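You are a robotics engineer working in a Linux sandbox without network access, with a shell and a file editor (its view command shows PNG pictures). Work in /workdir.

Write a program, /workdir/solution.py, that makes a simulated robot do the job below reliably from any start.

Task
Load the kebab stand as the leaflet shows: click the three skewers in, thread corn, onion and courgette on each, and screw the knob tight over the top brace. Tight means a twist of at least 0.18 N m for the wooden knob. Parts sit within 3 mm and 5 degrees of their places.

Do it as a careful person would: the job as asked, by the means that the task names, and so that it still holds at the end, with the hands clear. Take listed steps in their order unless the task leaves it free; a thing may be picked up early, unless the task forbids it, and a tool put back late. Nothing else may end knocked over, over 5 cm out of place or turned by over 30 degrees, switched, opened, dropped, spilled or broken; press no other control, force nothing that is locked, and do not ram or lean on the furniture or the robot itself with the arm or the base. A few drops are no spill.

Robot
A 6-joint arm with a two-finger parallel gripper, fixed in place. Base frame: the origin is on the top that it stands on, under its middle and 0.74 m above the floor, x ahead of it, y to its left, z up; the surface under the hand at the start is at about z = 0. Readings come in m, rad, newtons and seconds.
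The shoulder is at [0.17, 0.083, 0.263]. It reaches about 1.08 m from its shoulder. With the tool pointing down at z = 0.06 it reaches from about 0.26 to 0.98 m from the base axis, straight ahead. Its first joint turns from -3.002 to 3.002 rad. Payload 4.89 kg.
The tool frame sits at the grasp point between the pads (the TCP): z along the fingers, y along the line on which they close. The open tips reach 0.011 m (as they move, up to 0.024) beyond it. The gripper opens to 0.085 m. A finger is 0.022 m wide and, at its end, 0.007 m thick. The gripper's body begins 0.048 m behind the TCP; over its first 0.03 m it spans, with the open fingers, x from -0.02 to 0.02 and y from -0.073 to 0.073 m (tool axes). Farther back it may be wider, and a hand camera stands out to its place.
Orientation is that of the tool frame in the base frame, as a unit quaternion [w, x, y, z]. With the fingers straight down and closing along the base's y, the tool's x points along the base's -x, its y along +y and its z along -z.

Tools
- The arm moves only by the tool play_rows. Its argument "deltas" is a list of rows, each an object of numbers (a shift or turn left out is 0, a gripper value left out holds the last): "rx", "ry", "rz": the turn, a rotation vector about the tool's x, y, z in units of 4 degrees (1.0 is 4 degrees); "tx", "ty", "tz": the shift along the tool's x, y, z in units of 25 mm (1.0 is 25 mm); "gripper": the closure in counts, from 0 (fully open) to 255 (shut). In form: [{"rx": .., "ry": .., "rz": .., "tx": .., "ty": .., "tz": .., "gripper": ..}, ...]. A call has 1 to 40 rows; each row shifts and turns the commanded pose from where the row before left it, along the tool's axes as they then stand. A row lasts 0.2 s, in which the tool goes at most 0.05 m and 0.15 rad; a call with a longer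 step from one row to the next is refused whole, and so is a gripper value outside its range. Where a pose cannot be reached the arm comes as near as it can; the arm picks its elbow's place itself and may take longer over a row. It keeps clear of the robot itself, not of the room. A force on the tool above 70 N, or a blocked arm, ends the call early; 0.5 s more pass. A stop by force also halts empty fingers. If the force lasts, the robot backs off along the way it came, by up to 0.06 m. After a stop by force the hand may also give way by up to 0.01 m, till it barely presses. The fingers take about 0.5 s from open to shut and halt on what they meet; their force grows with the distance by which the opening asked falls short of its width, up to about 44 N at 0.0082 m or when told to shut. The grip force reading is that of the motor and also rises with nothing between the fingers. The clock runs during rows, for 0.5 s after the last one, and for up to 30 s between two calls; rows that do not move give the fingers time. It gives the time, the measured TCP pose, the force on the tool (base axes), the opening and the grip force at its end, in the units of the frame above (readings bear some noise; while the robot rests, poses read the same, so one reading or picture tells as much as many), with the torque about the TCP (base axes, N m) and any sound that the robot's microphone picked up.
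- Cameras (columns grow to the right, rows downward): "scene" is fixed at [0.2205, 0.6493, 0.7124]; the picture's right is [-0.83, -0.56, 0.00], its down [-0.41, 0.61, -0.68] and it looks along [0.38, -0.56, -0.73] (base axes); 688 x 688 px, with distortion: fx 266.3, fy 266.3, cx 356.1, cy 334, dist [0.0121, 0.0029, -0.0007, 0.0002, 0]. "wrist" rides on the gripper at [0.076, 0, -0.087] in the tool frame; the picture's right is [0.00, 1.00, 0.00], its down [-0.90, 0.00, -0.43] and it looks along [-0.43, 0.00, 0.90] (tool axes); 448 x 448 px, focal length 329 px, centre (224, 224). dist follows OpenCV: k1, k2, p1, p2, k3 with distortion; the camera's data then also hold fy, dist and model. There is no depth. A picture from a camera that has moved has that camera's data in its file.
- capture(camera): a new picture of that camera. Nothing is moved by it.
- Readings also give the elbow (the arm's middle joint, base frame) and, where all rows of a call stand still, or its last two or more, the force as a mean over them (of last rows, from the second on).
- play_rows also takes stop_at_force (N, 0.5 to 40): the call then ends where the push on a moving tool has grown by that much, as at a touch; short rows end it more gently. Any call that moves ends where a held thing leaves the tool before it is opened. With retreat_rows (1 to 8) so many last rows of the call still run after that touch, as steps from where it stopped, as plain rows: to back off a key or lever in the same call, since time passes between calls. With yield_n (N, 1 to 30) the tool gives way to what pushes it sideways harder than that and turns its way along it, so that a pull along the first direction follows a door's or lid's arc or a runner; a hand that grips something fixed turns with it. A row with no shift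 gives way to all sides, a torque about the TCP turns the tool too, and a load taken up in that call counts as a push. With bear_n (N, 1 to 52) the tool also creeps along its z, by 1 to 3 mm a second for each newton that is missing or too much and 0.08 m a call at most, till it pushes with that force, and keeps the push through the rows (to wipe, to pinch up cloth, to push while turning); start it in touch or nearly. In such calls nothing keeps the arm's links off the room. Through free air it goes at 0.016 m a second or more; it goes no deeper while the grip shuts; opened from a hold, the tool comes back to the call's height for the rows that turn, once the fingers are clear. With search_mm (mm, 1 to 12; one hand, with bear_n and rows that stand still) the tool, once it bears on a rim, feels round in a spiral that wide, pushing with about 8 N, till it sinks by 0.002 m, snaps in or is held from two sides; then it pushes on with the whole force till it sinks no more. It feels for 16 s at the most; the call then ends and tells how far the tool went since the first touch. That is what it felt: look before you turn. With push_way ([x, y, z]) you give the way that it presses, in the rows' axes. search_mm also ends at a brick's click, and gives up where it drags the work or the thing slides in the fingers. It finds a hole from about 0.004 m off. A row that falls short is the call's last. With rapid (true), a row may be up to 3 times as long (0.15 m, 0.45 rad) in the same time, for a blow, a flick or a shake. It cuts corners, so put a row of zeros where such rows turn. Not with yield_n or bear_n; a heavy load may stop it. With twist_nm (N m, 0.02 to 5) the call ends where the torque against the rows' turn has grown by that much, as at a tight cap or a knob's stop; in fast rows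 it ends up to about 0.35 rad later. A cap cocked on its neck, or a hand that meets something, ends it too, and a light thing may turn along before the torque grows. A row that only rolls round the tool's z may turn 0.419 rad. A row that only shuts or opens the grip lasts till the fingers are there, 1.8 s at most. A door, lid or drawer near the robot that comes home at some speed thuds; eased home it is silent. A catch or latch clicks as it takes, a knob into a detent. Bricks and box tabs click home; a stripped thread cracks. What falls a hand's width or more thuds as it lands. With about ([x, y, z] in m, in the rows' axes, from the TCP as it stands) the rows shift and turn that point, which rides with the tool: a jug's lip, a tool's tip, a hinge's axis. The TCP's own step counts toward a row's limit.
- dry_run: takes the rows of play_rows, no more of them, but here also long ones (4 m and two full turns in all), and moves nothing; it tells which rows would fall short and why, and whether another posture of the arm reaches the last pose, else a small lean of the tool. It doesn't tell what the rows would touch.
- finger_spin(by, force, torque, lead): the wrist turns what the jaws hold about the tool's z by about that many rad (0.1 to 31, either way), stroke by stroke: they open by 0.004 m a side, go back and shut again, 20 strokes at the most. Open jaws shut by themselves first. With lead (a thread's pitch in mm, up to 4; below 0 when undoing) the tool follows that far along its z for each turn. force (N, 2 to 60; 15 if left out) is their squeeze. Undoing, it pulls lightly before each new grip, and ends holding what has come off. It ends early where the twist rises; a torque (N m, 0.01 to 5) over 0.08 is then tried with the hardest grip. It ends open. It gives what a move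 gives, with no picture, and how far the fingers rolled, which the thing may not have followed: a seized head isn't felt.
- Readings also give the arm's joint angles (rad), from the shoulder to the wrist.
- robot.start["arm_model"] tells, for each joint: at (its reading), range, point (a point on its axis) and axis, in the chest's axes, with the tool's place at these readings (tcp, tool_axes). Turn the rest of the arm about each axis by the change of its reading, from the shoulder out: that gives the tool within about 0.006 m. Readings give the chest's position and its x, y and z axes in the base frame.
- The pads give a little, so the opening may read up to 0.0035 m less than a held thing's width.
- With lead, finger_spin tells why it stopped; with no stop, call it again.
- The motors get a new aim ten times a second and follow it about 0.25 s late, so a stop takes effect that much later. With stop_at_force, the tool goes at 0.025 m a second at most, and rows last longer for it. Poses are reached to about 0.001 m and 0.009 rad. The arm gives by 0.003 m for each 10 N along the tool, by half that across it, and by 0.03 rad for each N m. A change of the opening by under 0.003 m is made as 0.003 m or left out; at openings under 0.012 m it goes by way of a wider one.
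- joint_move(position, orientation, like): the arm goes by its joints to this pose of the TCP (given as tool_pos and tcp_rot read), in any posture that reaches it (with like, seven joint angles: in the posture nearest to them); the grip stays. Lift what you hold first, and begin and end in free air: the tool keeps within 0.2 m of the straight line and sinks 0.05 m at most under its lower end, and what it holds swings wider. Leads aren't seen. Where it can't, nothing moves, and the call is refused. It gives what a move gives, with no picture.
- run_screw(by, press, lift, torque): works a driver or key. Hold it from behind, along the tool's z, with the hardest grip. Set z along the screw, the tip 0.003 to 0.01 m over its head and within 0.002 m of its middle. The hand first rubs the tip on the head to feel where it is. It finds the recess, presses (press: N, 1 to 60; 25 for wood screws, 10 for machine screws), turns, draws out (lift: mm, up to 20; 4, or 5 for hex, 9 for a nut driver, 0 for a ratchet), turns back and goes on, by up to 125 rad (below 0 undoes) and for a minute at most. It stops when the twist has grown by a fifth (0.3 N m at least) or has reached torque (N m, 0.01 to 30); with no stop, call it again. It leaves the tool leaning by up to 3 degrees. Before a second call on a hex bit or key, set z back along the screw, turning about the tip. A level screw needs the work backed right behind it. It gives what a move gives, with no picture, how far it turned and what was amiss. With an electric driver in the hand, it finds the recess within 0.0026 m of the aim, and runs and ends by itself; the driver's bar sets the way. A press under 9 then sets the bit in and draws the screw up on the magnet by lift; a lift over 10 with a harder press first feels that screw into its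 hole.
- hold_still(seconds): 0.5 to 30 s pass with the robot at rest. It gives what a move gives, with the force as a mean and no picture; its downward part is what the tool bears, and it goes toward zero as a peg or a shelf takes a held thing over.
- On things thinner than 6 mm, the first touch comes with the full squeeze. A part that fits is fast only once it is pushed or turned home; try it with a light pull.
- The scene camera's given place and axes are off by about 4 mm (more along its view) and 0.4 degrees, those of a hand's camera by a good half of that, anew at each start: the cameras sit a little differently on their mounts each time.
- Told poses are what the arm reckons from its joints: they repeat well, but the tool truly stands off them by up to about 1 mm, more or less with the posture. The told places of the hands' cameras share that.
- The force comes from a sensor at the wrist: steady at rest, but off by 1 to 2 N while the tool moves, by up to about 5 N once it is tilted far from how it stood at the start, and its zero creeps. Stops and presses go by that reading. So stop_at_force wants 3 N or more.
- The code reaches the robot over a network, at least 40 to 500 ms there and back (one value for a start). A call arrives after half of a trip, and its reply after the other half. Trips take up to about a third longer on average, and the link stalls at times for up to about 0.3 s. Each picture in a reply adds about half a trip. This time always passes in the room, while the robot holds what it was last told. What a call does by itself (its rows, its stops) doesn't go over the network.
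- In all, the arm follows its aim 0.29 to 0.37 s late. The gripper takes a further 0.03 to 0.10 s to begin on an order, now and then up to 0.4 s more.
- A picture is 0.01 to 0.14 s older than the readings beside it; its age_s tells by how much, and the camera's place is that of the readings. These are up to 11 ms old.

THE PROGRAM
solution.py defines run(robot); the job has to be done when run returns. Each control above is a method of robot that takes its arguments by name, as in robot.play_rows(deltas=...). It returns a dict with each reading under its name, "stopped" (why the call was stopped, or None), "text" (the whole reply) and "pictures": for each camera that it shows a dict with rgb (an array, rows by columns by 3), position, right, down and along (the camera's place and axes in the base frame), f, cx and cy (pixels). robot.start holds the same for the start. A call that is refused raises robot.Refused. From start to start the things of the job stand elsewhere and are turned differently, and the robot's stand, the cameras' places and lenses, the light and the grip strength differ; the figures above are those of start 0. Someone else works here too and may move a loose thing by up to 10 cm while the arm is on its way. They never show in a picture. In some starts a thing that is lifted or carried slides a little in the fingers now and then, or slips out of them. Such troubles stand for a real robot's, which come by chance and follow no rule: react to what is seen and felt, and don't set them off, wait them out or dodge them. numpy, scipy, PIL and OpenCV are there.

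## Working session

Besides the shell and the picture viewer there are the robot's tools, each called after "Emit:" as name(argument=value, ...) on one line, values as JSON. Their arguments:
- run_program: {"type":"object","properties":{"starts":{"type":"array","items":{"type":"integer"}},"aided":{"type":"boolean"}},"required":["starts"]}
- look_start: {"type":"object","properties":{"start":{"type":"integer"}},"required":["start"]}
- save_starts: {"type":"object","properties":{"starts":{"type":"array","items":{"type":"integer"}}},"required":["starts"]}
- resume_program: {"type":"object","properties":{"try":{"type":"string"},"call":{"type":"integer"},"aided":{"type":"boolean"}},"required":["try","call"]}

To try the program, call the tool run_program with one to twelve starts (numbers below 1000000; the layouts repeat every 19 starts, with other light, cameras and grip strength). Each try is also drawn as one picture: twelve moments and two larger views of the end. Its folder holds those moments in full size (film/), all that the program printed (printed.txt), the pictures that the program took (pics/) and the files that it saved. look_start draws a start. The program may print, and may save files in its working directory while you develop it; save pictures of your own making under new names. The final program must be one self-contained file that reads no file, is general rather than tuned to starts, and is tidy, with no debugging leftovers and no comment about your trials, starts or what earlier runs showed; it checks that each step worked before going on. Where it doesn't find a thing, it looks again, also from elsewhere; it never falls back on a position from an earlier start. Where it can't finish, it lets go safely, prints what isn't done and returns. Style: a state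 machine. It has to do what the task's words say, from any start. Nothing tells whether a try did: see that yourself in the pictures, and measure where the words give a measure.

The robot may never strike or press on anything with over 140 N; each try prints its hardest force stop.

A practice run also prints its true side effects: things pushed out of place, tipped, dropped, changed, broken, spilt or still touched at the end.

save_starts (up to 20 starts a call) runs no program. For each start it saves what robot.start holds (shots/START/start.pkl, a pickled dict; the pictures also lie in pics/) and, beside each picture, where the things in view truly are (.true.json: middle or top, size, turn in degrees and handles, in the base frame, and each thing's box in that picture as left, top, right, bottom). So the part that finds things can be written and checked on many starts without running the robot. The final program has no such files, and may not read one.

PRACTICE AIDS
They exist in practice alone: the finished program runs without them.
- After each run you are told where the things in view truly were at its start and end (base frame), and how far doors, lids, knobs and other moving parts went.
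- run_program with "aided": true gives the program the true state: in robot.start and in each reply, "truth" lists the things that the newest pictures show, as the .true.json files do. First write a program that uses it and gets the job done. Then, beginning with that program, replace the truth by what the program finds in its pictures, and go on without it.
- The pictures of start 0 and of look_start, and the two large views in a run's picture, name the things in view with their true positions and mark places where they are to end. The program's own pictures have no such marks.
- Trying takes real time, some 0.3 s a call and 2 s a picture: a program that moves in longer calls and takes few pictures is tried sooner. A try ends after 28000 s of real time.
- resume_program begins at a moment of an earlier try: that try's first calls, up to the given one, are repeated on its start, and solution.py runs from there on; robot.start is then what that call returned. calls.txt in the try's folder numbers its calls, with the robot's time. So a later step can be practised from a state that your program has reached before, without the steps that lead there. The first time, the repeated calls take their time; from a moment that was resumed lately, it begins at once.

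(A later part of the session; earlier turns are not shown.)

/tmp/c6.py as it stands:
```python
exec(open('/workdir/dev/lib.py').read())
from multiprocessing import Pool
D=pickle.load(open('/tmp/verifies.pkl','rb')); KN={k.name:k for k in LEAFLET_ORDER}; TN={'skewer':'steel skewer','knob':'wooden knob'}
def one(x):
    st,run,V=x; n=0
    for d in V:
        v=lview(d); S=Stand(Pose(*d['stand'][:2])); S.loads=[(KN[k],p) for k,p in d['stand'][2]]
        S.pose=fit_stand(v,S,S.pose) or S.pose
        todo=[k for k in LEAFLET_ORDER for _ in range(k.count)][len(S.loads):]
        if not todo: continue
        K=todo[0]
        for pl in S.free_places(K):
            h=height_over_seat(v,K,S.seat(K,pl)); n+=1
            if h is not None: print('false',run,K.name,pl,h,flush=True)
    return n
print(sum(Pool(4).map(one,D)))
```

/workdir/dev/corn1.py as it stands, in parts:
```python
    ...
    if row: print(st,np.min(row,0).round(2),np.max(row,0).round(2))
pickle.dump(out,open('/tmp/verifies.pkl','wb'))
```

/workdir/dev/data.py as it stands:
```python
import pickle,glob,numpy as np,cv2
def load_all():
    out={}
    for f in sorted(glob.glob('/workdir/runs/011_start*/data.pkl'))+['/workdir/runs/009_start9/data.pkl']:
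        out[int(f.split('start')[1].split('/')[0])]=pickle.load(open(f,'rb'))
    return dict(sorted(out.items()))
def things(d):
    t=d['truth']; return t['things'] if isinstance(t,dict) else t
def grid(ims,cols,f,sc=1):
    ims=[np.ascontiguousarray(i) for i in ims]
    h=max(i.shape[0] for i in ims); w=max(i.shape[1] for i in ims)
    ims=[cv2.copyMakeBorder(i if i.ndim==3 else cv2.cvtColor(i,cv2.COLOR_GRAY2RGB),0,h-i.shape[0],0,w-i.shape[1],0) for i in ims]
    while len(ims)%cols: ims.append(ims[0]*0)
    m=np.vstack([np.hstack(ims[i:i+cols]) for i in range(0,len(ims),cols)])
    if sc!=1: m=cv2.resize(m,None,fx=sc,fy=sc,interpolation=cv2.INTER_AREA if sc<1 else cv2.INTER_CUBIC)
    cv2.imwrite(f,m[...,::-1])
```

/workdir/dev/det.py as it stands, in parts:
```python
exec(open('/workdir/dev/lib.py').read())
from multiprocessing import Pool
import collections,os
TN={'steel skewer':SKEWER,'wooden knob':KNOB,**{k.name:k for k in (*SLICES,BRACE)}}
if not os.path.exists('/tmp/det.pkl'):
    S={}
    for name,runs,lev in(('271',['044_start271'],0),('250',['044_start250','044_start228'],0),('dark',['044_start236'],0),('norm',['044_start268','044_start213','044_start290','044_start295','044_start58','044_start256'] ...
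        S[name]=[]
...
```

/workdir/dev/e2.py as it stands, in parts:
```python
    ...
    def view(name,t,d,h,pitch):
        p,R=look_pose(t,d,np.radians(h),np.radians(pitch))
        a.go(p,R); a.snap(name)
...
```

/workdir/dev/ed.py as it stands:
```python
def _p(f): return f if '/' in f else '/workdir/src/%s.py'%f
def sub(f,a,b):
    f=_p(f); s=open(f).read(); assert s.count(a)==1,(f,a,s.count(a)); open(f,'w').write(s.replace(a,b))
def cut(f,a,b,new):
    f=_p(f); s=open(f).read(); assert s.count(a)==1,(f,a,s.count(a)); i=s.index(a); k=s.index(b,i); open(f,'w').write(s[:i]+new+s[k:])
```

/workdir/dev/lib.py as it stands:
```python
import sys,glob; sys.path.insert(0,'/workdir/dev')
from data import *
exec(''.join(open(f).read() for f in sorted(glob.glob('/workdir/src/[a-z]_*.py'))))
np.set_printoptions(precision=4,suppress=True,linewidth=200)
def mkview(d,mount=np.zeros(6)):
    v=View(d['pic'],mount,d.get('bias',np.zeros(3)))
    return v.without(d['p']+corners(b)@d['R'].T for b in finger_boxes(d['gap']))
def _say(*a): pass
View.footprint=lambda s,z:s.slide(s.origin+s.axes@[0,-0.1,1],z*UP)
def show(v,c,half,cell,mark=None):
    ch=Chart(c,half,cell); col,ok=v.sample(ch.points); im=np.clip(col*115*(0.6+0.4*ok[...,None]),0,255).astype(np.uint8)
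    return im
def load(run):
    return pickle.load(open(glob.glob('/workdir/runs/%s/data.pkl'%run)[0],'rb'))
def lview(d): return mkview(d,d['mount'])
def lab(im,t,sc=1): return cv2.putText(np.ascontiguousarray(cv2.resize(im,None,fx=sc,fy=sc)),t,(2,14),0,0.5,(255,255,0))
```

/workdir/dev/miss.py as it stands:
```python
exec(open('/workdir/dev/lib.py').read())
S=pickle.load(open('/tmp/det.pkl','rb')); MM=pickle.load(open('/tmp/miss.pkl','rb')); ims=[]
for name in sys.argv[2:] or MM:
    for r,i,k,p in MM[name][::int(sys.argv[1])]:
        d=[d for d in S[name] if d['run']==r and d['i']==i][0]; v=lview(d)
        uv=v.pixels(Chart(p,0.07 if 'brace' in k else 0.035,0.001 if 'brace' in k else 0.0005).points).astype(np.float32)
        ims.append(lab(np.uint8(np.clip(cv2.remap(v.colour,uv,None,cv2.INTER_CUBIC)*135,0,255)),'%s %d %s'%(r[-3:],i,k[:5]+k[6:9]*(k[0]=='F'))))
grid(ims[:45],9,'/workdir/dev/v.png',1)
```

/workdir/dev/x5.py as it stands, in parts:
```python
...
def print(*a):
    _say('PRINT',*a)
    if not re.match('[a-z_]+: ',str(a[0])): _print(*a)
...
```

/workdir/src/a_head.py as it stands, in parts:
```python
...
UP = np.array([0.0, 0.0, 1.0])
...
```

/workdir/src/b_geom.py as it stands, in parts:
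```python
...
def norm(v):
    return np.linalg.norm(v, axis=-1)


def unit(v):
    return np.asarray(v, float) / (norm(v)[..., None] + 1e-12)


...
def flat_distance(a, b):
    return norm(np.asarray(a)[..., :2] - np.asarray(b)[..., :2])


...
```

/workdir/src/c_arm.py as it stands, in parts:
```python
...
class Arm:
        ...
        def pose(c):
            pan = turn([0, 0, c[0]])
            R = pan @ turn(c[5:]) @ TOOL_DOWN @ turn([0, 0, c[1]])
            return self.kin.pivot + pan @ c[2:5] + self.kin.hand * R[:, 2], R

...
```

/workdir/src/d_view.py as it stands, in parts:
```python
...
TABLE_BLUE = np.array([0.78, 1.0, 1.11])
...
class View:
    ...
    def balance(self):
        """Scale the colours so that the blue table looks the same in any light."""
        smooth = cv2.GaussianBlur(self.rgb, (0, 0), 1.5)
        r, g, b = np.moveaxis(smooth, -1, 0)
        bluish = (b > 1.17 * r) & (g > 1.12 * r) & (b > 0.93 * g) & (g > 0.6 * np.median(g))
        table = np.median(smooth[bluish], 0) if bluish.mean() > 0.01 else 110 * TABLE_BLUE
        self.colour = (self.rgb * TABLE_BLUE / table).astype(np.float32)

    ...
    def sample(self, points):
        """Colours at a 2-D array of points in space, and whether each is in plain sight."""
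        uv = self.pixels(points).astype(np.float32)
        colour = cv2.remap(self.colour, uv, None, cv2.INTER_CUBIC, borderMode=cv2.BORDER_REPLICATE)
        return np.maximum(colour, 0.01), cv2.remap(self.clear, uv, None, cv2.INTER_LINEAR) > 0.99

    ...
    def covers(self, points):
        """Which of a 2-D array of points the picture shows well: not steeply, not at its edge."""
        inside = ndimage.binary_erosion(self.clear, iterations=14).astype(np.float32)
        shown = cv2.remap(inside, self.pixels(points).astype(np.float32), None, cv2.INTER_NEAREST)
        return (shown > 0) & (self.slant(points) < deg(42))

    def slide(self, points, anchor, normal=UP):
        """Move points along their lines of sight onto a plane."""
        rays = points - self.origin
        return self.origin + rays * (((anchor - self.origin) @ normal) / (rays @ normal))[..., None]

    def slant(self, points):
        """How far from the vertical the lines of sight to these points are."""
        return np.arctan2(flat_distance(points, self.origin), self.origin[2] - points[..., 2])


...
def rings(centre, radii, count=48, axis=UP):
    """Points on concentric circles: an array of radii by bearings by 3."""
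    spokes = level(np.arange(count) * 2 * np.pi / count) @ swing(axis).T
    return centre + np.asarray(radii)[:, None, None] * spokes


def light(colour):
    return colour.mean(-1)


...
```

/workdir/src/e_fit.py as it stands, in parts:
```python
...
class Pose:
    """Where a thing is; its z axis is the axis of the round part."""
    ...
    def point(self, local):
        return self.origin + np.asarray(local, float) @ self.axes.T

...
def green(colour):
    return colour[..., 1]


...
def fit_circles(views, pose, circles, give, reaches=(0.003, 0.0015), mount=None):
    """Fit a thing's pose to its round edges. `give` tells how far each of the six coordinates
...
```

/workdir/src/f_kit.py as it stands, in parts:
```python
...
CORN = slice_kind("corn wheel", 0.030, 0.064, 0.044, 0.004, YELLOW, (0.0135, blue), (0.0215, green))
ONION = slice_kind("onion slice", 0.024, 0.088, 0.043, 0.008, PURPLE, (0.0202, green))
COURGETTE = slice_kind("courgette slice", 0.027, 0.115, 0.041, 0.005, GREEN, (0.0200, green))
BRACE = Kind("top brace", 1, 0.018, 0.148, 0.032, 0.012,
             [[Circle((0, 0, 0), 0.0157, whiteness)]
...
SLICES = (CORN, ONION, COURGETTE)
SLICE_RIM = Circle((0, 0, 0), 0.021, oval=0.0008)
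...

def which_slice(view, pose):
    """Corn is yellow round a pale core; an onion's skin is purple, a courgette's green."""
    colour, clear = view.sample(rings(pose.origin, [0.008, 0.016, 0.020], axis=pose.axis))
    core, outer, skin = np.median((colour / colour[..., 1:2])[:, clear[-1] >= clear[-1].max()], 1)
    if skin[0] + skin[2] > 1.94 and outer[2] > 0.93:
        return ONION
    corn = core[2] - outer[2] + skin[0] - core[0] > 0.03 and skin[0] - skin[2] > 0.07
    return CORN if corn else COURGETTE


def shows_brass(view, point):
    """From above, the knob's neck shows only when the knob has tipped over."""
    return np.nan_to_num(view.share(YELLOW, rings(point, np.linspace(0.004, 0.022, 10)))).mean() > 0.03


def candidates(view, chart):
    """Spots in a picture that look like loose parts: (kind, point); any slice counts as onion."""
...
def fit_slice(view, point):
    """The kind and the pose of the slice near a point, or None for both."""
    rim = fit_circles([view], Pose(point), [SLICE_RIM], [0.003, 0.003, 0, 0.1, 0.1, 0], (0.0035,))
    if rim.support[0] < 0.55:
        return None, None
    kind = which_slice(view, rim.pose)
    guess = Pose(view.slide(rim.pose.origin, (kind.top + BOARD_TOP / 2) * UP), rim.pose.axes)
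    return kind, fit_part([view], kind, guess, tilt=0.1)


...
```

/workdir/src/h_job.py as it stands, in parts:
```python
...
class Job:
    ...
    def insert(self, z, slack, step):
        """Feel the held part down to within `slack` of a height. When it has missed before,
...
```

View /workdir/dev/v.png

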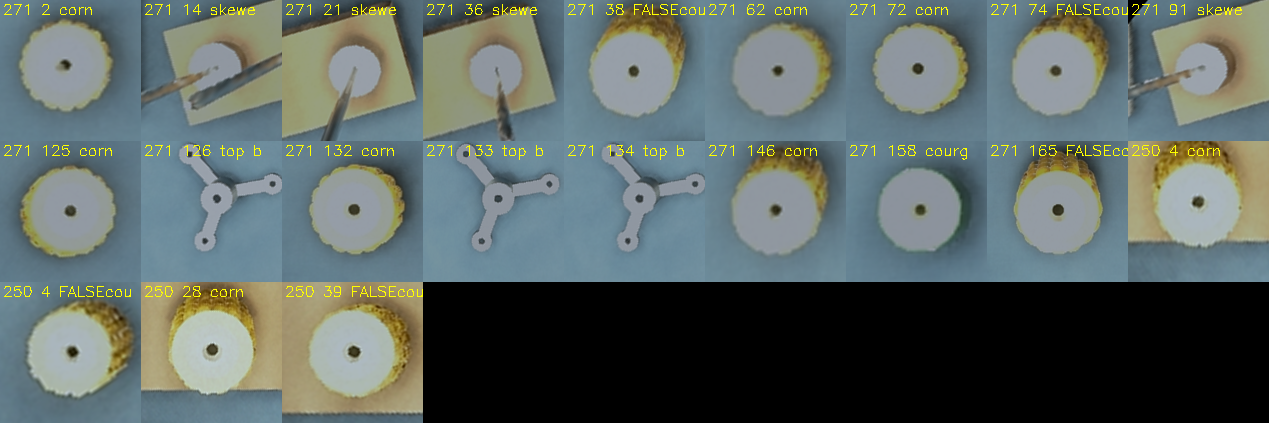

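```bash
cd /workdir && cat > /tmp/e.py <<'EOF'
import sys; sys.path.insert(0,'dev')
from ed import *
sub('d_view','''        """Scale the colours so that the blue table looks the same in any light."""''','''        """Scale the colours so that the blue table looks the same in any light, and so that
        white stands out from it even where the picture is overexposed."""''')
sub('d_view','''        self.colour = (self.rgb * TABLE_BLUE / table).astype(np.float32)''','''        glare = np.clip((self.rgb.min(-1, keepdims=True) - 205) / 45, 0, 1) * max(table[1] / 160 - 1, 0)
        self.colour = (self.rgb * (1 + glare) * TABLE_BLUE / table).astype(np.float32)''')
EOF
python3 /tmp/e.py; cat > /tmp/c10.py <<'EOF'
exec(open('/workdir/dev/lib.py').read())
from multiprocessing import Pool
S=pickle.load(open('/tmp/det.pkl','rb')); D=[(n,d) for n in S for d in S[n]]
for st,run,V in pickle.load(open('/tmp/verifies.pkl','rb'))[:14]:
    g=205/np.median([np.median(v.rgb/(v.colour+1e-6),(0,1))[1] for v in map(lview,V[::4])])
    D+=[('stand',d) for d in V[3::2]]+[('stand+',dict(d,pic=dict(d['pic'],rgb=np.uint8(np.clip(d['pic']['rgb']*g,0,255))))) for d in V[4::2]]
for r in('044_start271','044_start250','044_start228','044_start236','044_start58'): D+=[('stand+',d) for d in load(r)['log'] if d['tag'] in('verify','inspect')]
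RAD=[0.008,0.016,0.019,0.0195,0.020,0.0205,0.021,0.0215,0.022]
def one(x):
    n,d=x; F=[]; v=lview(d)
    for t in d['truth']:
        K={k.name:k for k in SLICES}.get(t['name'])
        if not K or t['tilt']>25: continue
        p=np.array(t['centre'])+K.depth/2*UP
        if t['centre'][2]>0.03:
            if n[:5]!='stand' or any(flat_distance(u['centre'],p)<0.02 and u['centre'][2]>p[2] and u['name']!='steel skewer' or u['name']=='top brace' and u['centre'][2]>0.1 for u in d['truth']): continue
            f=fit_circles([v],Pose(p),K.edges[-1],[0.001,0.001,0.002,0,0,0])
        else:
            if not v.covers(rings(p,[0.025],8)).all(): continue
            f=fit_circles([v], Pose(v.slide(p,0.027*UP)), [SLICE_RIM], [0.003, 0.003, 0, 0.1, 0.1, 0], (0.0035,))
        col,ok=v.sample(rings(f.pose.origin,RAD,axis=f.pose.axis))
        F.append((n,SLICES.index(K),f.support[0],f.radii[0],col[:,ok[-1]],np.degrees(v.slant(p))))
    return F
pickle.dump(sum(Pool(2).map(one,D),[]),open('/tmp/skin.pkl','wb'))
EOF
export OMP_NUM_THREADS=1 OPENBLAS_NUM_THREADS=1; python3 /tmp/c10.py; cat > /tmp/c11.py <<'EOF'
import pickle,numpy as np
np.set_printoptions(precision=2,suppress=True,linewidth=200)
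F=pickle.load(open('/tmp/skin.pkl','rb'))
for n in sorted({f[0] for f in F}): print(n,[ '%d/%d'%(sum(f[2]>0.55 for f in F if f[0]==n and f[1]==k),sum(1 for f in F if f[0]==n and f[1]==k)) for k in range(3)])
F=[f for f in F if f[2]>0.5]
def rep(name,fn):
    X=[np.array([fn(f[4]) for f in F if f[1]==k]) for k in range(3)]
    print('%-22s'%name,*[np.percentile(x,[0,1,99,100]) for x in X])
RAD=[0.008,0.016,0.019,0.0195,0.020,0.0205,0.021,0.0215,0.022]
for i in(4,5,6):
    rep('r/g %.4f'%RAD[i],lambda c:np.median(c[i,:,0]/c[i,:,1]))
    rep('r/g-face %.4f'%RAD[i],lambda c:np.median(c[i,:,0]/c[i,:,1])-np.median(c[0,:,0]/c[0,:,1]))
    rep('r-b %.4f'%RAD[i],lambda c:np.median((c[i,:,0]-c[i,:,2])/c[i,:,1]))
    rep('r+b %.4f'%RAD[i],lambda c:np.median((c[i,:,0]+c[i,:,2])/c[i,:,1]))
    rep('red %.4f'%RAD[i],lambda c:np.median(c[i,:,0]))
    rep('red/face %.4f'%RAD[i],lambda c:np.median(c[i,:,0])/np.median(c[0,:,0]))
rep('minred',lambda c:np.median(c[2:7,:,0].min(0)))
rep('min r/g',lambda c:np.median((c[2:6,:,0]/c[2:6,:,1]).min(0)))
rep('max yellow',lambda c:np.median(((c[2:7,:,0]-c[2:7,:,2])/c[2:7,:,1]).max(0)))
rep('max r+b',lambda c:np.median(((c[2:7,:,0]+c[2:7,:,2])/c[2:7,:,1]).max(0)))
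rep('outer b',lambda c:np.median(c[1,:,2]/c[1,:,1]))
EOF
python3 /tmp/c11.py
```

```text
250 ['30/30', '33/33', '45/45']
271 ['24/24', '23/23', '31/31']
dark ['13/13', '15/15', '14/14']
norm ['42/42', '45/45', '52/52']
stand ['71/71', '59/59', '57/57']
stand+ ['107/107', '118/118', '69/69']
synt ['27/27', '30/30', '34/34']
r/g 0.0200             [0.91 0.92 1.25 1.25] [0.9  0.93 1.4  1.47] [0.69 0.74 1.05 1.06]
r/g-face 0.0200        [-0.01 -0.01  0.12  0.14] [-0.02 -0.    0.24  0.36] [-0.38 -0.31 -0.    0.01]
r-b 0.0200             [-0.14 -0.08  0.96  1.02] [-0.17 -0.13  0.28  0.32] [-0.11 -0.1   0.31  0.34]
r+b 0.0200             [1.47 1.49 1.97 2.01] [1.96 1.97 2.51 2.63] [1.3  1.35 1.97 2.02]
red 0.0200             [1.16 1.18 2.58 2.78] [1.01 1.09 2.09 2.16] [0.53 0.61 1.93 2.24]
red/face 0.0200        [0.73 0.73 1.15 1.17] [0.62 0.67 1.02 1.05] [0.33 0.37 1.   1.01]
r/g 0.0205             [0.91 0.92 1.27 1.29] [0.93 0.96 1.65 1.71] [0.74 0.75 1.03 1.05]
r/g-face 0.0205        [-0.01 -0.    0.15  0.17] [-0.03 -0.01  0.47  0.49] [-0.34 -0.32 -0.    0.  ]
r-b 0.0205             [-0.1  -0.03  1.    1.03] [-0.12 -0.11  0.37  0.44] [-0.13 -0.11  0.26  0.37]
r+b 0.0205             [1.43 1.44 1.92 1.97] [1.98 2.03 2.91 3.03] [1.4  1.46 1.9  1.99]
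red 0.0205             [1.08 1.1  2.51 2.56] [0.82 0.87 1.67 1.73] [0.56 0.61 1.59 1.98]
red/face 0.0205        [0.71 0.72 1.07 1.09] [0.42 0.5  0.97 1.01] [0.34 0.38 0.93 0.99]
r/g 0.0210             [0.91 0.92 1.29 1.34] [0.96 0.98 1.68 1.79] [0.71 0.73 0.99 1.04]
r/g-face 0.0210        [-0.01 -0.    0.17  0.23] [-0.05 -0.02  0.49  0.58] [-0.41 -0.37  0.    0.02]
r-b 0.0210             [-0.02  0.02  1.01  1.13] [-0.15 -0.13  0.35  0.5 ] [-0.19 -0.18  0.27  0.42]
r+b 0.0210             [1.36 1.41 1.89 1.93] [2.02 2.06 2.98 3.09] [1.44 1.48 1.8  1.9 ]
red 0.0210             [1.05 1.07 2.3  2.55] [0.68 0.73 1.34 1.58] [0.43 0.48 1.28 1.39]
red/face 0.0210        [0.7  0.71 1.05 1.09] [0.3  0.37 0.83 0.94] [0.21 0.26 0.72 0.85]
minred                 [1.05 1.07 2.3  2.43] [0.68 0.73 1.34 1.58] [0.43 0.47 1.28 1.39]
min r/g                [0.91 0.91 1.22 1.24] [0.9  0.91 1.22 1.27] [0.69 0.73 1.03 1.05]
max yellow             [-0.02  0.02  1.05  1.14] [-0.11 -0.09  0.42  0.5 ] [-0.1  -0.09  0.35  0.42]
max r+b                [1.5  1.56 1.99 2.06] [2.02 2.06 3.08 3.27] [1.6  1.65 2.06 2.07]
outer b                [0.26 0.27 1.06 1.07] [0.9  0.9  1.12 1.13] [0.74 0.75 1.07 1.08]
```

```bash
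cd /workdir && cat >> /tmp/c11.py <<'EOF'
print()
from scipy.optimize import linprog
def feats(c,i):
    core,outer,skin=np.median((c/c[...,1:2])[[0,1,i]],1); red=np.median(c[[0,i],:,0],1)
    return [skin[0]-core[0],skin[2]-core[2],outer[2]-core[2],red[1]/red[0],outer[0]-core[0]]
import itertools
for i in(5,6,7):
  for use in([0,1],[0,3],[0,2],[0,1,2],[0,1,3],[0,2,3],[1,3],[0,1,2,3]):
    G=[f for f in F if f[1]!=1]; X=np.array([feats(f[4],i) for f in G])[:,use]; y=np.array([1 if f[1]==0 else -1 for f in G])
    sd=np.array([1,1,1,2,1])[use]; n=len(use)
    # max margin, |w|_inf<=1
    r=linprog(np.r_[np.zeros(n+1),-1],A_ub=np.c_[-y[:,None]*X/sd,-y,np.ones(len(y))],b_ub=np.zeros(len(y)),bounds=[(-1,1)]*n+[(None,None)]*2)
    print(RAD[i],use,r.x[:n]/sd,r.x[n].round(3),'margin %.3f'%r.x[-1])
EOF
python3 /tmp/c11.py | tail -24
```

```text
0.0205 [0, 1] [-0. -0.] -0.0 margin -0.000
0.0205 [0, 3] [-0. -0.] -0.0 margin -0.000
0.0205 [0, 2] [-0. -0.] -0.0 margin -0.000
0.0205 [0, 1, 2] [-0. -0. -0.] -0.0 margin -0.000
0.0205 [0, 1, 3] [-0. -0. -0.] -0.0 margin -0.000
0.0205 [0, 2, 3] [-0. -0. -0.] -0.0 margin -0.000
0.0205 [1, 3] [-0. -0.] -0.0 margin -0.000
0.0205 [0, 1, 2, 3] [-0. -0. -0. -0.] -0.0 margin -0.000
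0.021 [0, 1] [-0. -0.] -0.0 margin -0.000
0.021 [0, 3] [-0. -0.] -0.0 margin -0.000
0.021 [0, 2] [-0. -0.] -0.0 margin -0.000
0.021 [0, 1, 2] [-0. -0. -0.] -0.0 margin -0.000
0.021 [0, 1, 3] [-0. -0. -0.] -0.0 margin -0.000
0.021 [0, 2, 3] [-0. -0. -0.] -0.0 margin -0.000
0.021 [1, 3] [-0. -0.] -0.0 margin -0.000
0.021 [0, 1, 2, 3] [-0. -0. -0. -0.] -0.0 margin -0.000
0.0215 [0, 1] [-0. -0.] -0.0 margin -0.000
0.0215 [0, 3] [-0. -0.] -0.0 margin -0.000
0.0215 [0, 2] [-0. -0.] -0.0 margin -0.000
0.0215 [0, 1, 2] [-0. -0. -0.] -0.0 margin -0.000
0.0215 [0, 1, 3] [-0. -0. -0.] -0.0 margin -0.000
0.0215 [0, 2, 3] [-0. -0. -0.] -0.0 margin -0.000
0.0215 [1, 3] [-0. -0.] -0.0 margin -0.000
0.0215 [0, 1, 2, 3] [-0. -0. -0. -0.] -0.0 margin -0.000
```

```bash
cd /workdir && cat > /tmp/c12.py <<'EOF'
import pickle,numpy as np,itertools
from scipy.optimize import linprog
np.set_printoptions(precision=2,suppress=True,linewidth=200)
F=[f for f in pickle.load(open('/tmp/skin.pkl','rb')) if f[1]!=1]
def feats(c):
    t=c/c[...,1:2]; core,outer,skin=np.median(t[[0,1,6]],1); red=np.median(c[[0,6],:,0],1)
    s=t[6]-core; s2=t[7]-core
    return dict(dr=skin[0]-core[0],db=skin[2]-core[2],ob=outer[2]-core[2],red=red[1]/red[0]/2,dr20=np.percentile(s[:,0],20),dr80=np.percentile(s[:,0],80),db20=np.percentile(s[:,2],20),
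      y80=np.percentile(s[:,0]-s[:,2],80),y50=np.median(s[:,0]-s[:,2]),red20=np.percentile(c[6,:,0],20)/red[0]/2,y80b=np.percentile(s2[:,0]-s2[:,2],80),mr=s[:,0].mean(),mb=s[:,2].mean(),mred=c[6,:,0].mean()/red[0]/2)
A=[feats(f[4]) for f in F]; y=np.array([1 if f[1]==0 else -1 for f in F]); K=list(A[0]); A=np.array([[a[k] for k in K] for a in A])
for j,k in enumerate(K): print(k,np.percentile(A[y>0,j],[0,1,5,50]),np.percentile(A[y<0,j],[50,95,99,100]),np.percentile(A[y>0,j],[95,100]),np.percentile(A[y<0,j],[0,5]))
for f,a in zip(F,A):
    if f[1]==2 and (a[0]>-0.02 or a[3]>0.37) or f[1]==0 and a[0]<0.0: print(f[0],f[1],'%.2f %.4f %.0f'%(f[2],f[3],f[5]),a)
out=[]
for n in(1,2,3):
  for use in itertools.combinations(range(len(K)),n):
    X=A[:,use]
    r=linprog(np.r_[np.zeros(n+1),-1],A_ub=np.c_[-y[:,None]*X,-y,np.ones(len(y))],b_ub=np.zeros(len(y)),bounds=[(-1,1)]*n+[(None,None)]*2)
    out.append((r.x[-1]/max(np.linalg.norm(r.x[:n]),1e-6),[K[u] for u in use],r.x))
for o in sorted(out,key=lambda o:-o[0])[:5]+sorted([o for o in out if len(o[1])<3],key=lambda o:-o[0])[:5]: print('%.3f'%o[0],o[1],o[2])
EOF
python3 /tmp/c12.py | cut -c1-170 | head -60
```

```text
dr [-0.01 -0.   -0.    0.05] [-0.17 -0.04  0.    0.02] [0.15 0.23] [-0.41 -0.3 ]
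db [-0.74 -0.61 -0.57 -0.36] [-0.09  0.13  0.17  0.19] [-0.18 -0.07] [-0.38 -0.23]
ob [-0.54 -0.52 -0.4  -0.2 ] [0.   0.04 0.08 0.1 ] [-0.01  0.  ] [-0.03 -0.01]
red [0.35 0.35 0.37 0.44] [0.24 0.33 0.36 0.42] [0.5  0.55] [0.1  0.16]
dr20 [-0.08 -0.06 -0.03  0.  ] [-0.21 -0.09 -0.03 -0.  ] [0.1  0.15] [-0.65 -0.38]
dr80 [-0.    0.    0.01  0.11] [-0.13  0.    0.05  0.31] [0.21 0.34] [-0.32 -0.25]
db20 [-0.86 -0.79 -0.72 -0.49] [-0.16 -0.01  0.04  0.06] [-0.26 -0.11] [-0.49 -0.33]
y80 [0.11 0.16 0.29 0.6 ] [-0.01  0.23  0.38  0.45] [0.86 1.1 ] [-0.38 -0.22]
y50 [0.07 0.1  0.18 0.44] [-0.07  0.13  0.28  0.4 ] [0.64 0.8 ] [-0.52 -0.36]
red20 [0.14 0.22 0.29 0.39] [0.2  0.29 0.32 0.35] [0.47 0.53] [0.03 0.1 ]
y80b [0.16 0.26 0.39 0.66] [-0.02  0.31  0.43  0.53] [0.89 1.1 ] [-0.59 -0.3 ]
mr [-0.03 -0.02  0.    0.06] [-0.17 -0.05  0.01  0.1 ] [0.14 0.23] [-0.45 -0.3 ]
mb [-0.77 -0.59 -0.54 -0.36] [-0.1   0.06  0.12  0.14] [-0.2  -0.07] [-0.37 -0.24]
mred [0.31 0.35 0.36 0.42] [0.24 0.33 0.35 0.4 ] [0.49 0.54] [0.11 0.17]
271 2 0.94 0.0204 10 [ 0.   -0.23  0.    0.33 -0.    0.02 -0.26  0.27  0.24  0.31  0.36  0.01 -0.23  0.34]
271 0 0.81 0.0215 30 [-0.   -0.16 -0.01  0.39 -0.03  0.03 -0.42  0.46  0.16  0.37  0.54  0.01 -0.23  0.4 ]
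271 2 1.00 0.0205 34 [-0.   -0.2   0.    0.36 -0.03  0.01 -0.25  0.23  0.18  0.28  0.3  -0.01 -0.2   0.35]
271 0 0.95 0.0206 30 [-0.   -0.19  0.    0.37 -0.04  0.01 -0.25  0.25  0.18  0.35  0.39 -0.01 -0.17  0.37]
271 2 1.00 0.0204 34 [-0.01 -0.31 -0.    0.31 -0.06  0.04 -0.36  0.38  0.26  0.27  0.43 -0.01 -0.29  0.31]
271 2 1.00 0.0205 28 [-0.   -0.33 -0.    0.31 -0.07  0.02 -0.39  0.38  0.32  0.28  0.45 -0.02 -0.34  0.31]
271 0 0.95 0.0210 15 [-0.   -0.11 -0.    0.4  -0.04  0.   -0.14  0.14  0.11  0.36  0.2  -0.02 -0.1   0.39]
271 0 0.84 0.0207 24 [-0.01 -0.17 -0.01  0.37 -0.04  0.   -0.25  0.24  0.16  0.34  0.38 -0.02 -0.17  0.36]
271 0 0.97 0.0207 23 [-0.01 -0.13  0.    0.37 -0.05 -0.   -0.2   0.2   0.13  0.32  0.27 -0.02 -0.13  0.37]
271 2 1.00 0.0204 33 [ 0.01 -0.25  0.    0.33 -0.04  0.02 -0.31  0.3   0.23  0.28  0.38 -0.   -0.25  0.33]
271 0 0.84 0.0207 25 [-0.   -0.3  -0.04  0.36 -0.02  0.01 -0.39  0.4   0.31  0.35  0.66 -0.   -0.26  0.36]
271 0 0.64 0.0208 12 [-0.   -0.2  -0.04  0.35 -0.01  0.01 -0.38  0.4   0.2   0.32  0.4   0.   -0.25  0.34]
271 0 0.97 0.0207 27 [-0.01 -0.13  0.    0.37 -0.05  0.   -0.18  0.19  0.13  0.34  0.26 -0.02 -0.12  0.36]
271 0 0.88 0.0209 26 [-0.   -0.24 -0.04  0.36 -0.01  0.01 -0.4   0.44  0.24  0.35  0.67 -0.   -0.25  0.37]
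norm 2 1.00 0.0205 33 [-0.01 -0.2   0.    0.34 -0.06  0.01 -0.26  0.25  0.18  0.26  0.31 -0.02 -0.2   0.33]
synt 2 1.00 0.0203 18 [ 0.02 -0.38  0.    0.33 -0.01  0.04 -0.42  0.42  0.4   0.28  0.5   0.01 -0.37  0.33]
synt 2 1.00 0.0204 33 [ 0.02 -0.35  0.    0.35 -0.02  0.05 -0.42  0.45  0.37  0.26  0.53  0.02 -0.33  0.34]
synt 0 0.94 0.0209 25 [-0.   -0.22 -0.01  0.37 -0.01  0.   -0.35  0.35  0.23  0.35  0.8   0.   -0.24  0.37]
synt 0 0.94 0.0212 36 [-0.   -0.07  0.    0.42 -0.08  0.   -0.11  0.11  0.07  0.39  0.16 -0.03 -0.07  0.42]
synt 0 0.91 0.0212 24 [-0.   -0.09 -0.    0.41 -0.06  0.   -0.13  0.13  0.09  0.37  0.19 -0.02 -0.09  0.41]
synt 2 1.00 0.0211 18 [-0.04 -0.09  0.    0.38 -0.09 -0.   -0.13  0.1   0.08  0.35  0.16 -0.05 -0.09  0.39]
synt 2 1.00 0.0211 26 [-0.   -0.1   0.    0.42 -0.09  0.   -0.15  0.1   0.08  0.33  0.17 -0.04 -0.11  0.4 ]
synt 0 0.73 0.0215 15 [-0.   -0.17 -0.    0.39 -0.01  0.   -0.24  0.24  0.17  0.38  0.31 -0.01 -0.19  0.39]
synt 2 0.97 0.0210 26 [-0.1  -0.11  0.    0.39 -0.15 -0.08 -0.16  0.03  0.01  0.35  0.06 -0.11 -0.12  0.38]
synt 0 0.92 0.0211 26 [-0.   -0.2  -0.    0.41 -0.    0.07 -0.45  0.52  0.19  0.4   0.65  0.03 -0.25  0.42]
stand+ 0 0.86 0.0211 37 [-0.   -0.26 -0.13  0.4  -0.01  0.03 -0.55  0.55  0.24  0.38  0.72  0.01 -0.32  0.39]
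stand+ 0 0.73 0.0222 18 [-0.   -0.52 -0.35  0.38 -0.    0.04 -0.66  0.67  0.57  0.38  0.63  0.02 -0.49  0.37]
stand+ 0 0.81 0.0226 19 [-0.   -0.54 -0.24  0.36 -0.    0.   -0.68  0.68  0.54  0.36  0.68  0.01 -0.46  0.37]
stand+ 2 0.90 0.0207 7 [-0.02 -0.15  0.02  0.15 -0.09  0.31 -0.2   0.35  0.13  0.12  0.39  0.1  -0.11  0.16]
stand+ 0 0.80 0.0212 22 [-0.   -0.25 -0.06  0.39 -0.02  0.03 -0.4   0.44  0.26  0.27  0.55  0.   -0.25  0.36]
0.007 ['db', 'y80', 'red20'] [ 0.48  0.61  1.   -0.38  0.01]
0.003 ['y80', 'red20', 'mb'] [ 0.6   1.    0.52 -0.36  0.  ]
0.001 ['y80', 'y50', 'red20'] [ 0.46 -0.23  1.   -0.38  0.  ]
0.001 ['db20', 'y80', 'red20'] [ 0.55  0.71  1.   -0.35  0.  ]
0.000 ['ob', 'dr20', 'red20'] [-1.    0.11  0.14 -0.04  0.  ]
-0.000 ['dr'] [-0. -0. -0.]
-0.000 ['db'] [-0. -0. -0.]
-0.000 ['ob'] [-0. -0. -0.]
-0.000 ['red'] [-0. -0. -0.]
-0.000 ['dr20'] [-0. -0. -0.]
```

```bash
cd /workdir && python3 - <<'EOF'
s=open('/tmp/c10.py').read()
s=s.replace("F.append((n,SLICES.index(K),f.support[0],f.radii[0],col[:,ok[-1]],np.degrees(v.slant(p))))","""W=[]
        for drop in(0.006,0.01):
            c=f.pose.point(-drop*UP); w=rings(c,[0.021],axis=f.pose.axis); wc,wok=v.sample(w); W.append((wc[0],wok[0],np.vecdot(unit(w[0]-c),unit(v.origin-w[0]))))
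        F.append((n,SLICES.index(K),f.support[0],f.radii[0],col[:,ok[-1]],np.degrees(v.slant(p)),W))""")
open('/tmp/c10.py','w').write(s)
EOF
export OMP_NUM_THREADS=1 OPENBLAS_NUM_THREADS=1; python3 /tmp/c10.py; cat > /tmp/c13.py <<'EOF'
import pickle,numpy as np,itertools
np.set_printoptions(precision=2,suppress=True,linewidth=200)
F=pickle.load(open('/tmp/skin.pkl','rb'))
for w,th in itertools.product((0,1),(0.05,0.15)):
    X={}
    for f in F:
        c=f[4]; wc,ok,face=f[6][w]; m=ok&(face>th); wall=m.sum()>=6
        skin=wc[m] if wall else c[6]; s=np.median(skin/skin[:,1:2],0); core=np.median(c[0]/c[0,:,1:2],0)
        X.setdefault((bool(wall),f[1]),[]).append([s[0],s[0]-core[0],s[0]+s[2],s[0]-s[2],s[2],np.median(skin[:,0])/np.median(c[0,:,0])])
    print(w,th)
    for k in sorted(X): print('  ',k,len(X[k]),*np.percentile(X[k],[0,100],axis=0).T)
EOF
python3 /tmp/c13.py
```

```text
0 0.05
   (False, 0) 73 [0.93 1.34] [0.   0.23] [1.29 1.81] [0.1  1.13] [0.21 0.86] [0.72 1.  ]
   (False, 1) 50 [1.09 1.66] [0.13 0.58] [2.17 2.93] [-0.06  0.4 ] [1.04 1.31] [0.47 0.79]
   (False, 2) 48 [0.75 0.92] [-0.37 -0.02] [1.47 1.81] [-0.09  0.08] [0.71 0.91] [0.21 0.51]
   (True, 0) 241 [0.92 1.57] [-0.    0.45] [1.25 1.76] [0.15 1.38] [0.1  0.78] [0.5  1.04]
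   (True, 1) 273 [1.03 6.67] [-0.01  5.39] [ 2.23 10.22] [-0.21  3.13] [0.83 3.55] [0.1  0.65]
   (True, 2) 254 [0.36 1.15] [-0.76  0.14] [0.97 1.73] [-0.44  0.82] [0.29 1.01] [0.05 0.61]
0 0.15
   (False, 0) 101 [0.92 1.34] [-0.    0.23] [1.29 1.85] [-0.01  1.13] [0.21 0.93] [0.7 1. ]
   (False, 1) 73 [1.03 1.66] [-0.01  0.58] [2.08 2.93] [-0.12  0.4 ] [0.98 1.31] [0.47 0.81]
   (False, 2) 63 [0.71 0.96] [-0.41  0.  ] [1.43 1.81] [-0.17  0.28] [0.62 0.95] [0.21 0.66]
   (True, 0) 213 [0.94 1.6 ] [-0.    0.48] [1.25 1.77] [0.23 1.43] [0.09 0.73] [0.48 1.03]
   (True, 1) 250 [1.02 7.09] [-0.03  5.81] [ 2.22 10.87] [-0.24  3.49] [0.81 3.78] [0.1  0.55]
   (True, 2) 239 [0.28 1.17] [-0.83  0.14] [0.87 1.74] [-0.53  0.89] [0.25 1.02] [0.03 0.53]
1 0.05
   (False, 0) 73 [0.93 1.34] [0.   0.23] [1.29 1.81] [0.1  1.13] [0.21 0.86] [0.72 1.  ]
   (False, 1) 50 [1.09 1.66] [0.13 0.58] [2.17 2.93] [-0.06  0.4 ] [1.04 1.31] [0.47 0.79]
   (False, 2) 48 [0.75 0.92] [-0.37 -0.02] [1.47 1.81] [-0.09  0.08] [0.71 0.91] [0.21 0.51]
   (True, 0) 241 [0.92 1.58] [0.   0.45] [1.25 1.77] [0.2  1.45] [0.08 0.73] [0.41 0.98]
   (True, 1) 273 [0.93 4.93] [-0.13  3.69] [2.1  7.33] [-0.28  2.53] [0.77 2.4 ] [0.1  0.63]
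   (True, 2) 254 [0.35 1.4 ] [-0.76  0.31] [1.01 1.82] [-0.51  0.99] [0.39 1.05] [0.06 0.58]
1 0.15
   (False, 0) 101 [0.92 1.34] [-0.    0.23] [1.29 1.85] [-0.01  1.13] [0.21 0.93] [0.7 1. ]
   (False, 1) 74 [1.03 1.66] [-0.01  0.58] [2.08 2.93] [-0.12  0.4 ] [0.98 1.31] [0.47 0.81]
   (False, 2) 65 [0.71 0.96] [-0.41  0.  ] [1.43 1.81] [-0.17  0.28] [0.62 0.95] [0.21 0.66]
   (True, 0) 213 [0.98 1.63] [0.  0.5] [1.25 1.75] [0.4  1.52] [0.08 0.63] [0.4  0.96]
   (True, 1) 249 [0.92 5.35] [-0.14  4.11] [2.09 8.  ] [-0.29  2.7 ] [0.7  2.65] [0.1  0.54]
   (True, 2) 237 [0.4  1.41] [-0.71  0.32] [0.84 1.8 ] [-0.53  1.03] [0.32 1.06] [0.05 0.55]
```

```bash
cd /workdir && cat > /tmp/c13.py <<'EOF'
import pickle,numpy as np,itertools
from scipy.optimize import linprog
np.set_printoptions(precision=2,suppress=True,linewidth=200)
F=pickle.load(open('/tmp/skin.pkl','rb'))
for w,th in itertools.product((0,1),(0.03,0.08,0.15)):
  for mode in('face','table'):
    X=[];y=[]
    for f in F:
        c=f[4]; wc,ok,face=f[6][w]; m=ok&(face>th); wall=m.sum()>=6
        skin=np.median(wc[m] if wall else c[6],0); core=np.median(c[0],0)
        X.append(skin/core if mode=='face' else skin/core.mean()); y.append(f[1])
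    X=np.array(X); y=np.array(y); out=[]
    for a,b in((0,2),(0,1),(1,2)):
        m=(y==a)|(y==b); s=np.where(y[m]==a,1,-1)
        r=linprog([0,0,0,0,-1],A_ub=np.c_[-s[:,None]*X[m],-s,np.ones(len(s))],b_ub=np.zeros(len(s)),bounds=[(-1,1)]*3+[(None,None)]*2); out+=[r.x[:4],'%.3f |'%r.x[4]]
    print(w,th,mode,*out)
EOF
python3 /tmp/c13.py
```

```text
0 0.03 face [ 1.   -0.53 -0.06 -0.28] 0.013 | [ 0.39  1.   -0.85 -0.43] 0.088 | [ 0.53 -1.    0.51 -0.03] 0.019 |
0 0.03 table [ 1.   -0.49  0.02 -0.31] 0.014 | [ 0.29  1.   -0.7  -0.41] 0.089 | [ 0.58 -1.    0.52 -0.05] 0.027 |
0 0.08 face [ 1.    0.1  -0.55 -0.48] 0.008 | [ 0.54  1.   -1.   -0.45] 0.094 | [ 0.47 -1.    0.54 -0.01] 0.019 |
0 0.08 table [ 1.   -0.41 -0.05 -0.33] 0.013 | [ 0.46  1.   -0.85 -0.43] 0.092 | [ 0.52 -1.    0.55 -0.03] 0.026 |
0 0.15 face [ 1.    0.62 -1.   -0.58] 0.025 | [ 0.37  1.   -1.   -0.37] 0.045 | [ 0.48 -1.    0.5  -0.  ] 0.013 |
0 0.15 table [ 1.    0.47 -0.64 -0.62] 0.013 | [-0.22  1.   -0.67 -0.11] 0.045 | [ 0.45 -1.    0.63 -0.03] 0.024 |
1 0.03 face [-0. -0. -0. -0.] -0.000 | [-0.06  1.   -0.76 -0.17] 0.065 | [ 0.54 -1.    0.54 -0.04] 0.007 |
1 0.03 table [-0. -0. -0. -0.] -0.000 | [-0.05  1.   -0.72 -0.18] 0.064 | [ 0.53 -1.    0.54 -0.03] 0.021 |
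1 0.08 face [-0. -0. -0. -0.] -0.000 | [-0.11  1.   -0.74 -0.15] 0.064 | [ 0.5 -1.   0.5 -0. ] 0.009 |
1 0.08 table [-0. -0. -0. -0.] -0.000 | [-0.09  1.   -0.71 -0.16] 0.062 | [ 0.47 -1.    0.56 -0.02] 0.020 |
1 0.15 face [-0. -0. -0. -0.] -0.000 | [ 0.31  1.   -1.   -0.32] 0.042 | [ 0.51 -1.    0.49 -0.  ] 0.005 |
1 0.15 table [ 1.   -0.06 -0.35 -0.42] 0.009 | [-0.38  1.   -0.59 -0.04] 0.046 | [ 0.51 -1.    0.57 -0.03] 0.017 |
```

```bash
cd /workdir && cat > /tmp/c13.py <<'EOF'
import pickle,numpy as np,itertools
from scipy.optimize import linprog
np.set_printoptions(precision=2,suppress=True,linewidth=200)
F=[f for f in pickle.load(open('/tmp/skin.pkl','rb')) if f[1]!=1]; y=np.array([1 if f[1]==0 else -1 for f in F])
def feats(f):
    c=f[4]; t=c/c[...,1:2]; core,outer,skin=np.median(t[[0,1,6]],1); face=np.median(c[0],0)
    o=dict(dr=skin[0]-core[0],ob=outer[2]-core[2],red=np.median(c[6,:,0])/face[0]/2)
    for w in(0,1):
        wc,ok,fc=f[6][w]; m=ok&(fc>0.05); a=np.vstack([wc[m],c[6]])/face
        o['lo_r%d'%w]=np.percentile(a[:,0],15)/2; o['lo_rg%d'%w]=np.percentile(a[:,0]/a[:,1],15)
        o['hi_y%d'%w]=np.percentile(a[:,0]-a[:,2],85); o['mean_r%d'%w]=a[:,0].mean()/2; o['mean_rg%d'%w]=a[:,0].mean()/a[:,1].mean(); o['med_rg%d'%w]=np.median(a[:,0]/a[:,1]);o['med_r%d'%w]=np.median(a[:,0])/2
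        o['green%d'%w]=np.mean((a[:,1]>1.03*a[:,0])&(a[:,1]>a[:,2])&(a[:,0]<0.6))/2
        o['yellow%d'%w]=np.mean((a[:,0]>0.97*a[:,1])&(a[:,2]<0.85*a[:,1])&(a[:,0]>0.55))/2
    return o
A=[feats(f) for f in F]; K=list(A[0]); A=np.array([[a[k] for k in K] for a in A])
for j,k in enumerate(K): print(k,np.percentile(A[y>0,j],[0,1,99,100]),np.percentile(A[y<0,j],[0,1,99,100]))
out=[]
for n in(1,2,3):
  for use in itertools.combinations(range(len(K)),n):
    X=A[:,use]
    r=linprog(np.r_[np.zeros(n+1),-1],A_ub=np.c_[-y[:,None]*X,-y,np.ones(len(y))],b_ub=np.zeros(len(y)),bounds=[(-1,1)]*n+[(None,None)]*2)
    out.append((r.x[-1]/max(np.linalg.norm(r.x[:n]),1e-6),[K[u] for u in use],r.x))
for o in sorted(out,key=lambda o:-o[0])[:5]+sorted([o for o in out if len(o[1])<3],key=lambda o:-o[0])[:6]: print('%.3f'%o[0],o[1],o[2])
EOF
python3 /tmp/c13.py
```

```text
dr [-0.01 -0.    0.17  0.23] [-0.41 -0.37  0.    0.02]
ob [-0.54 -0.52  0.    0.  ] [-0.03 -0.02  0.08  0.1 ]
red [0.35 0.35 0.52 0.55] [0.1  0.13 0.36 0.42]
lo_r0 [0.13 0.23 0.46 0.49] [0.01 0.03 0.27 0.3 ]
lo_rg0 [0.92 0.95 1.11 1.13] [0.24 0.42 0.96 1.  ]
hi_y0 [0.18 0.24 0.79 0.83] [-0.15 -0.12  0.23  0.29]
mean_r0 [0.31 0.35 0.49 0.52] [0.11 0.12 0.33 0.35]
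mean_rg0 [0.99 0.99 1.18 1.2 ] [0.62 0.67 1.02 1.07]
med_rg0 [1.   1.   1.2  1.22] [0.6  0.64 1.   1.05]
med_r0 [0.35 0.35 0.52 0.54] [0.08 0.12 0.32 0.37]
green0 [0.   0.   0.04 0.05] [0.   0.04 0.5  0.5 ]
yellow0 [0.17 0.2  0.5  0.5 ] [0.   0.   0.23 0.43]
lo_r1 [0.13 0.2  0.46 0.48] [0.02 0.03 0.27 0.29]
lo_rg1 [0.92 0.95 1.11 1.13] [0.34 0.42 0.96 1.  ]
hi_y1 [0.22 0.28 0.78 0.82] [-0.15 -0.12  0.26  0.29]
mean_r1 [0.31 0.35 0.49 0.5 ] [0.11 0.12 0.33 0.34]
mean_rg1 [1.   1.   1.18 1.2 ] [0.61 0.66 1.03 1.07]
med_rg1 [1.   1.   1.21 1.23] [0.6  0.65 1.   1.05]
med_r1 [0.35 0.35 0.52 0.54] [0.08 0.12 0.32 0.37]
green1 [0.   0.   0.04 0.05] [0.   0.04 0.5  0.5 ]
yellow1 [0.16 0.2  0.5  0.5 ] [0.   0.   0.25 0.42]
0.029 ['hi_y0', 'mean_r0', 'mean_r1'] [ 0.46  1.    1.   -0.79  0.04]
0.028 ['hi_y0', 'med_r0', 'mean_r1'] [ 0.47  1.    1.   -0.79  0.04]
0.027 ['hi_y0', 'mean_r1', 'med_r1'] [ 0.48  1.    1.   -0.79  0.04]
0.027 ['red', 'hi_y0', 'lo_r1'] [ 1.    0.62  1.   -0.8   0.04]
0.027 ['hi_y0', 'mean_r0', 'med_r0'] [ 0.52  1.    1.   -0.8   0.04]
0.021 ['hi_y0', 'mean_r0'] [ 0.23  1.   -0.4   0.02]
0.021 ['hi_y0', 'mean_r1'] [ 0.23  1.   -0.4   0.02]
0.019 ['hi_y1', 'mean_r1'] [ 0.29  1.   -0.42  0.02]
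0.017 ['mean_r0', 'hi_y1'] [ 1.    0.28 -0.42  0.02]
0.017 ['hi_y1', 'med_r1'] [ 0.28  1.   -0.41  0.02]
0.017 ['med_r0', 'hi_y1'] [ 1.    0.27 -0.41  0.02]
```

```bash
cd /workdir && cat > /tmp/e.py <<'EOF'
import sys; sys.path.insert(0,'dev')
from ed import *
cut('f_kit','def which_slice','def shows_brass','''def which_slice(view, pose):
    """By the skin at its rim and on its side: purple, or else bright yellow or dark green."""
    points = rings(pose.origin, [0.008, 0.016, 0.021, 0.021], axis=pose.axis)
    points[3] -= 0.006 * pose.axis
    colour, clear = view.sample(points)
    clear[3] &= np.vecdot(unit(points[2] - pose.origin), unit(view.origin - points[3])) > 0.05
    (core, flesh), skin = np.median(colour[:2], 1), colour[2:][clear[2:]]
    if not len(skin):
        return None
    if np.median((skin[:, 0] + skin[:, 2]) / skin[:, 1]) > 1.99 and flesh[2] > 0.87 * flesh[1]:
        return ONION
    red, _, blu = (skin / core).T
    return CORN if red.mean() + 0.46 * np.percentile(red - blu, 85) > 0.8 else COURGETTE


''')
sub('f_kit','''    if rim.support[0] < 0.55:
        return None, None
    kind = which_slice(view, rim.pose)
''','''    kind = rim.support[0] > 0.55 and which_slice(view, rim.pose)
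    if not kind:
        return None, None
''')
EOF
python3 /tmp/e.py; export OMP_NUM_THREADS=1 OPENBLAS_NUM_THREADS=1; python3 dev/det.py; python3 dev/miss.py 1; python3 /tmp/c6.py; python3 /tmp/c5.py | grep -v "^[ \[(]"
```

```text
271 skewe 9/20 (1.3) corn  24/24 (1.5) onion 23/23 (0.8) courg 31/31 (1.5) top b 10/10 (0.0) knob 10/10 (1.6) false 1
250 skewe 30/30 (0.6) corn  30/30 (0.4) onion 33/33 (0.4) courg 45/45 (0.8) top b 4/4 (0.0) knob 22/22 (0.6) false 0
dark skewe 14/14 (0.8) corn  13/13 (2.6) onion 15/15 (1.1) courg 14/14 (0.8) top b 3/3 (0.0) knob 2/3 (0.8) false 0
norm skewe 40/40 (0.8) corn  42/42 (1.0) onion 45/45 (1.3) courg 52/52 (1.0) top b 11/11 (0.0) knob 14/14 (0.8) false 0
synt skewe 21/29 (0.7) corn  27/27 (1.2) onion 30/30 (1.3) courg 34/34 (1.0) top b 10/10 (0.0) knob 11/11 (0.8) false 0
false 037_start61 courgette slice 2 0.011371706592751205
false 033_start48 courgette slice 2 0.005351044603706612
false 034_start51 courgette slice 2 0.005376019263149498
false 033_start43 courgette slice 2 0.023006682236751036
false 034_start50 courgette slice 2 0.011413844196881781
false 033_start46 courgette slice 2 0.011939069907865571
false 033_start41 courgette slice 2 0.01169214860114269
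false 034_start52 courgette slice 0 0.005307641570596516
false 034_start49 courgette slice 2 0.005278876688131068
false 033_start45 courgette slice 2 -0.001057417637382485
false 033_start45 courgette slice 1 -0.0005989128025732787
false 033_start40 courgette slice 2 -0.001253740482589985
false 033_start39 courgette slice 2 0.018057731766956256
false 028_start31 courgette slice 2 0.005597286668127907
false 031_start17 courgette slice 2 0.01135459685663609
false 027_start34 courgette slice 0 -0.0014971497911393516
false 033_start38 courgette slice 2 0.005211575833026574
false 031_start14 courgette slice 2 0.022870330852689788
false 027_start37 courgette slice 2 -0.001244498513883377
false 027_start32 courgette slice 2 0.00543810070483175
false 031_start2 courgette slice 2 0.005044695202059829
false 031_start12 courgette slice 2 0.0055789310715624735
false 027_start35 courgette slice 2 0.023206328180920943
false 027_start30 courgette slice 2 0.011642255242049704
false 027_start28 courgette slice 2 0.005310548413037644
false 024_start6 courgette slice 2 0.005424134413603232
false 024_start10 courgette slice 2 0.005634020145238325
false 023_start0 courgette slice 2 0.005461394394112501
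false 024_start8 courgette slice 2 0.0170440599655428
false 024_start5 courgette slice 2 0.011541082276280201
false 023_start3 courgette slice 2 0.017504142382914464
false 024_start7 courgette slice 2 -0.0013230126430503891
false 023_start1 courgette slice 2 0.011677531430583449
false 024_start4 courgette slice 2 0.017351716034366887
773
nofit 023_start3
nofit 023_start0
```

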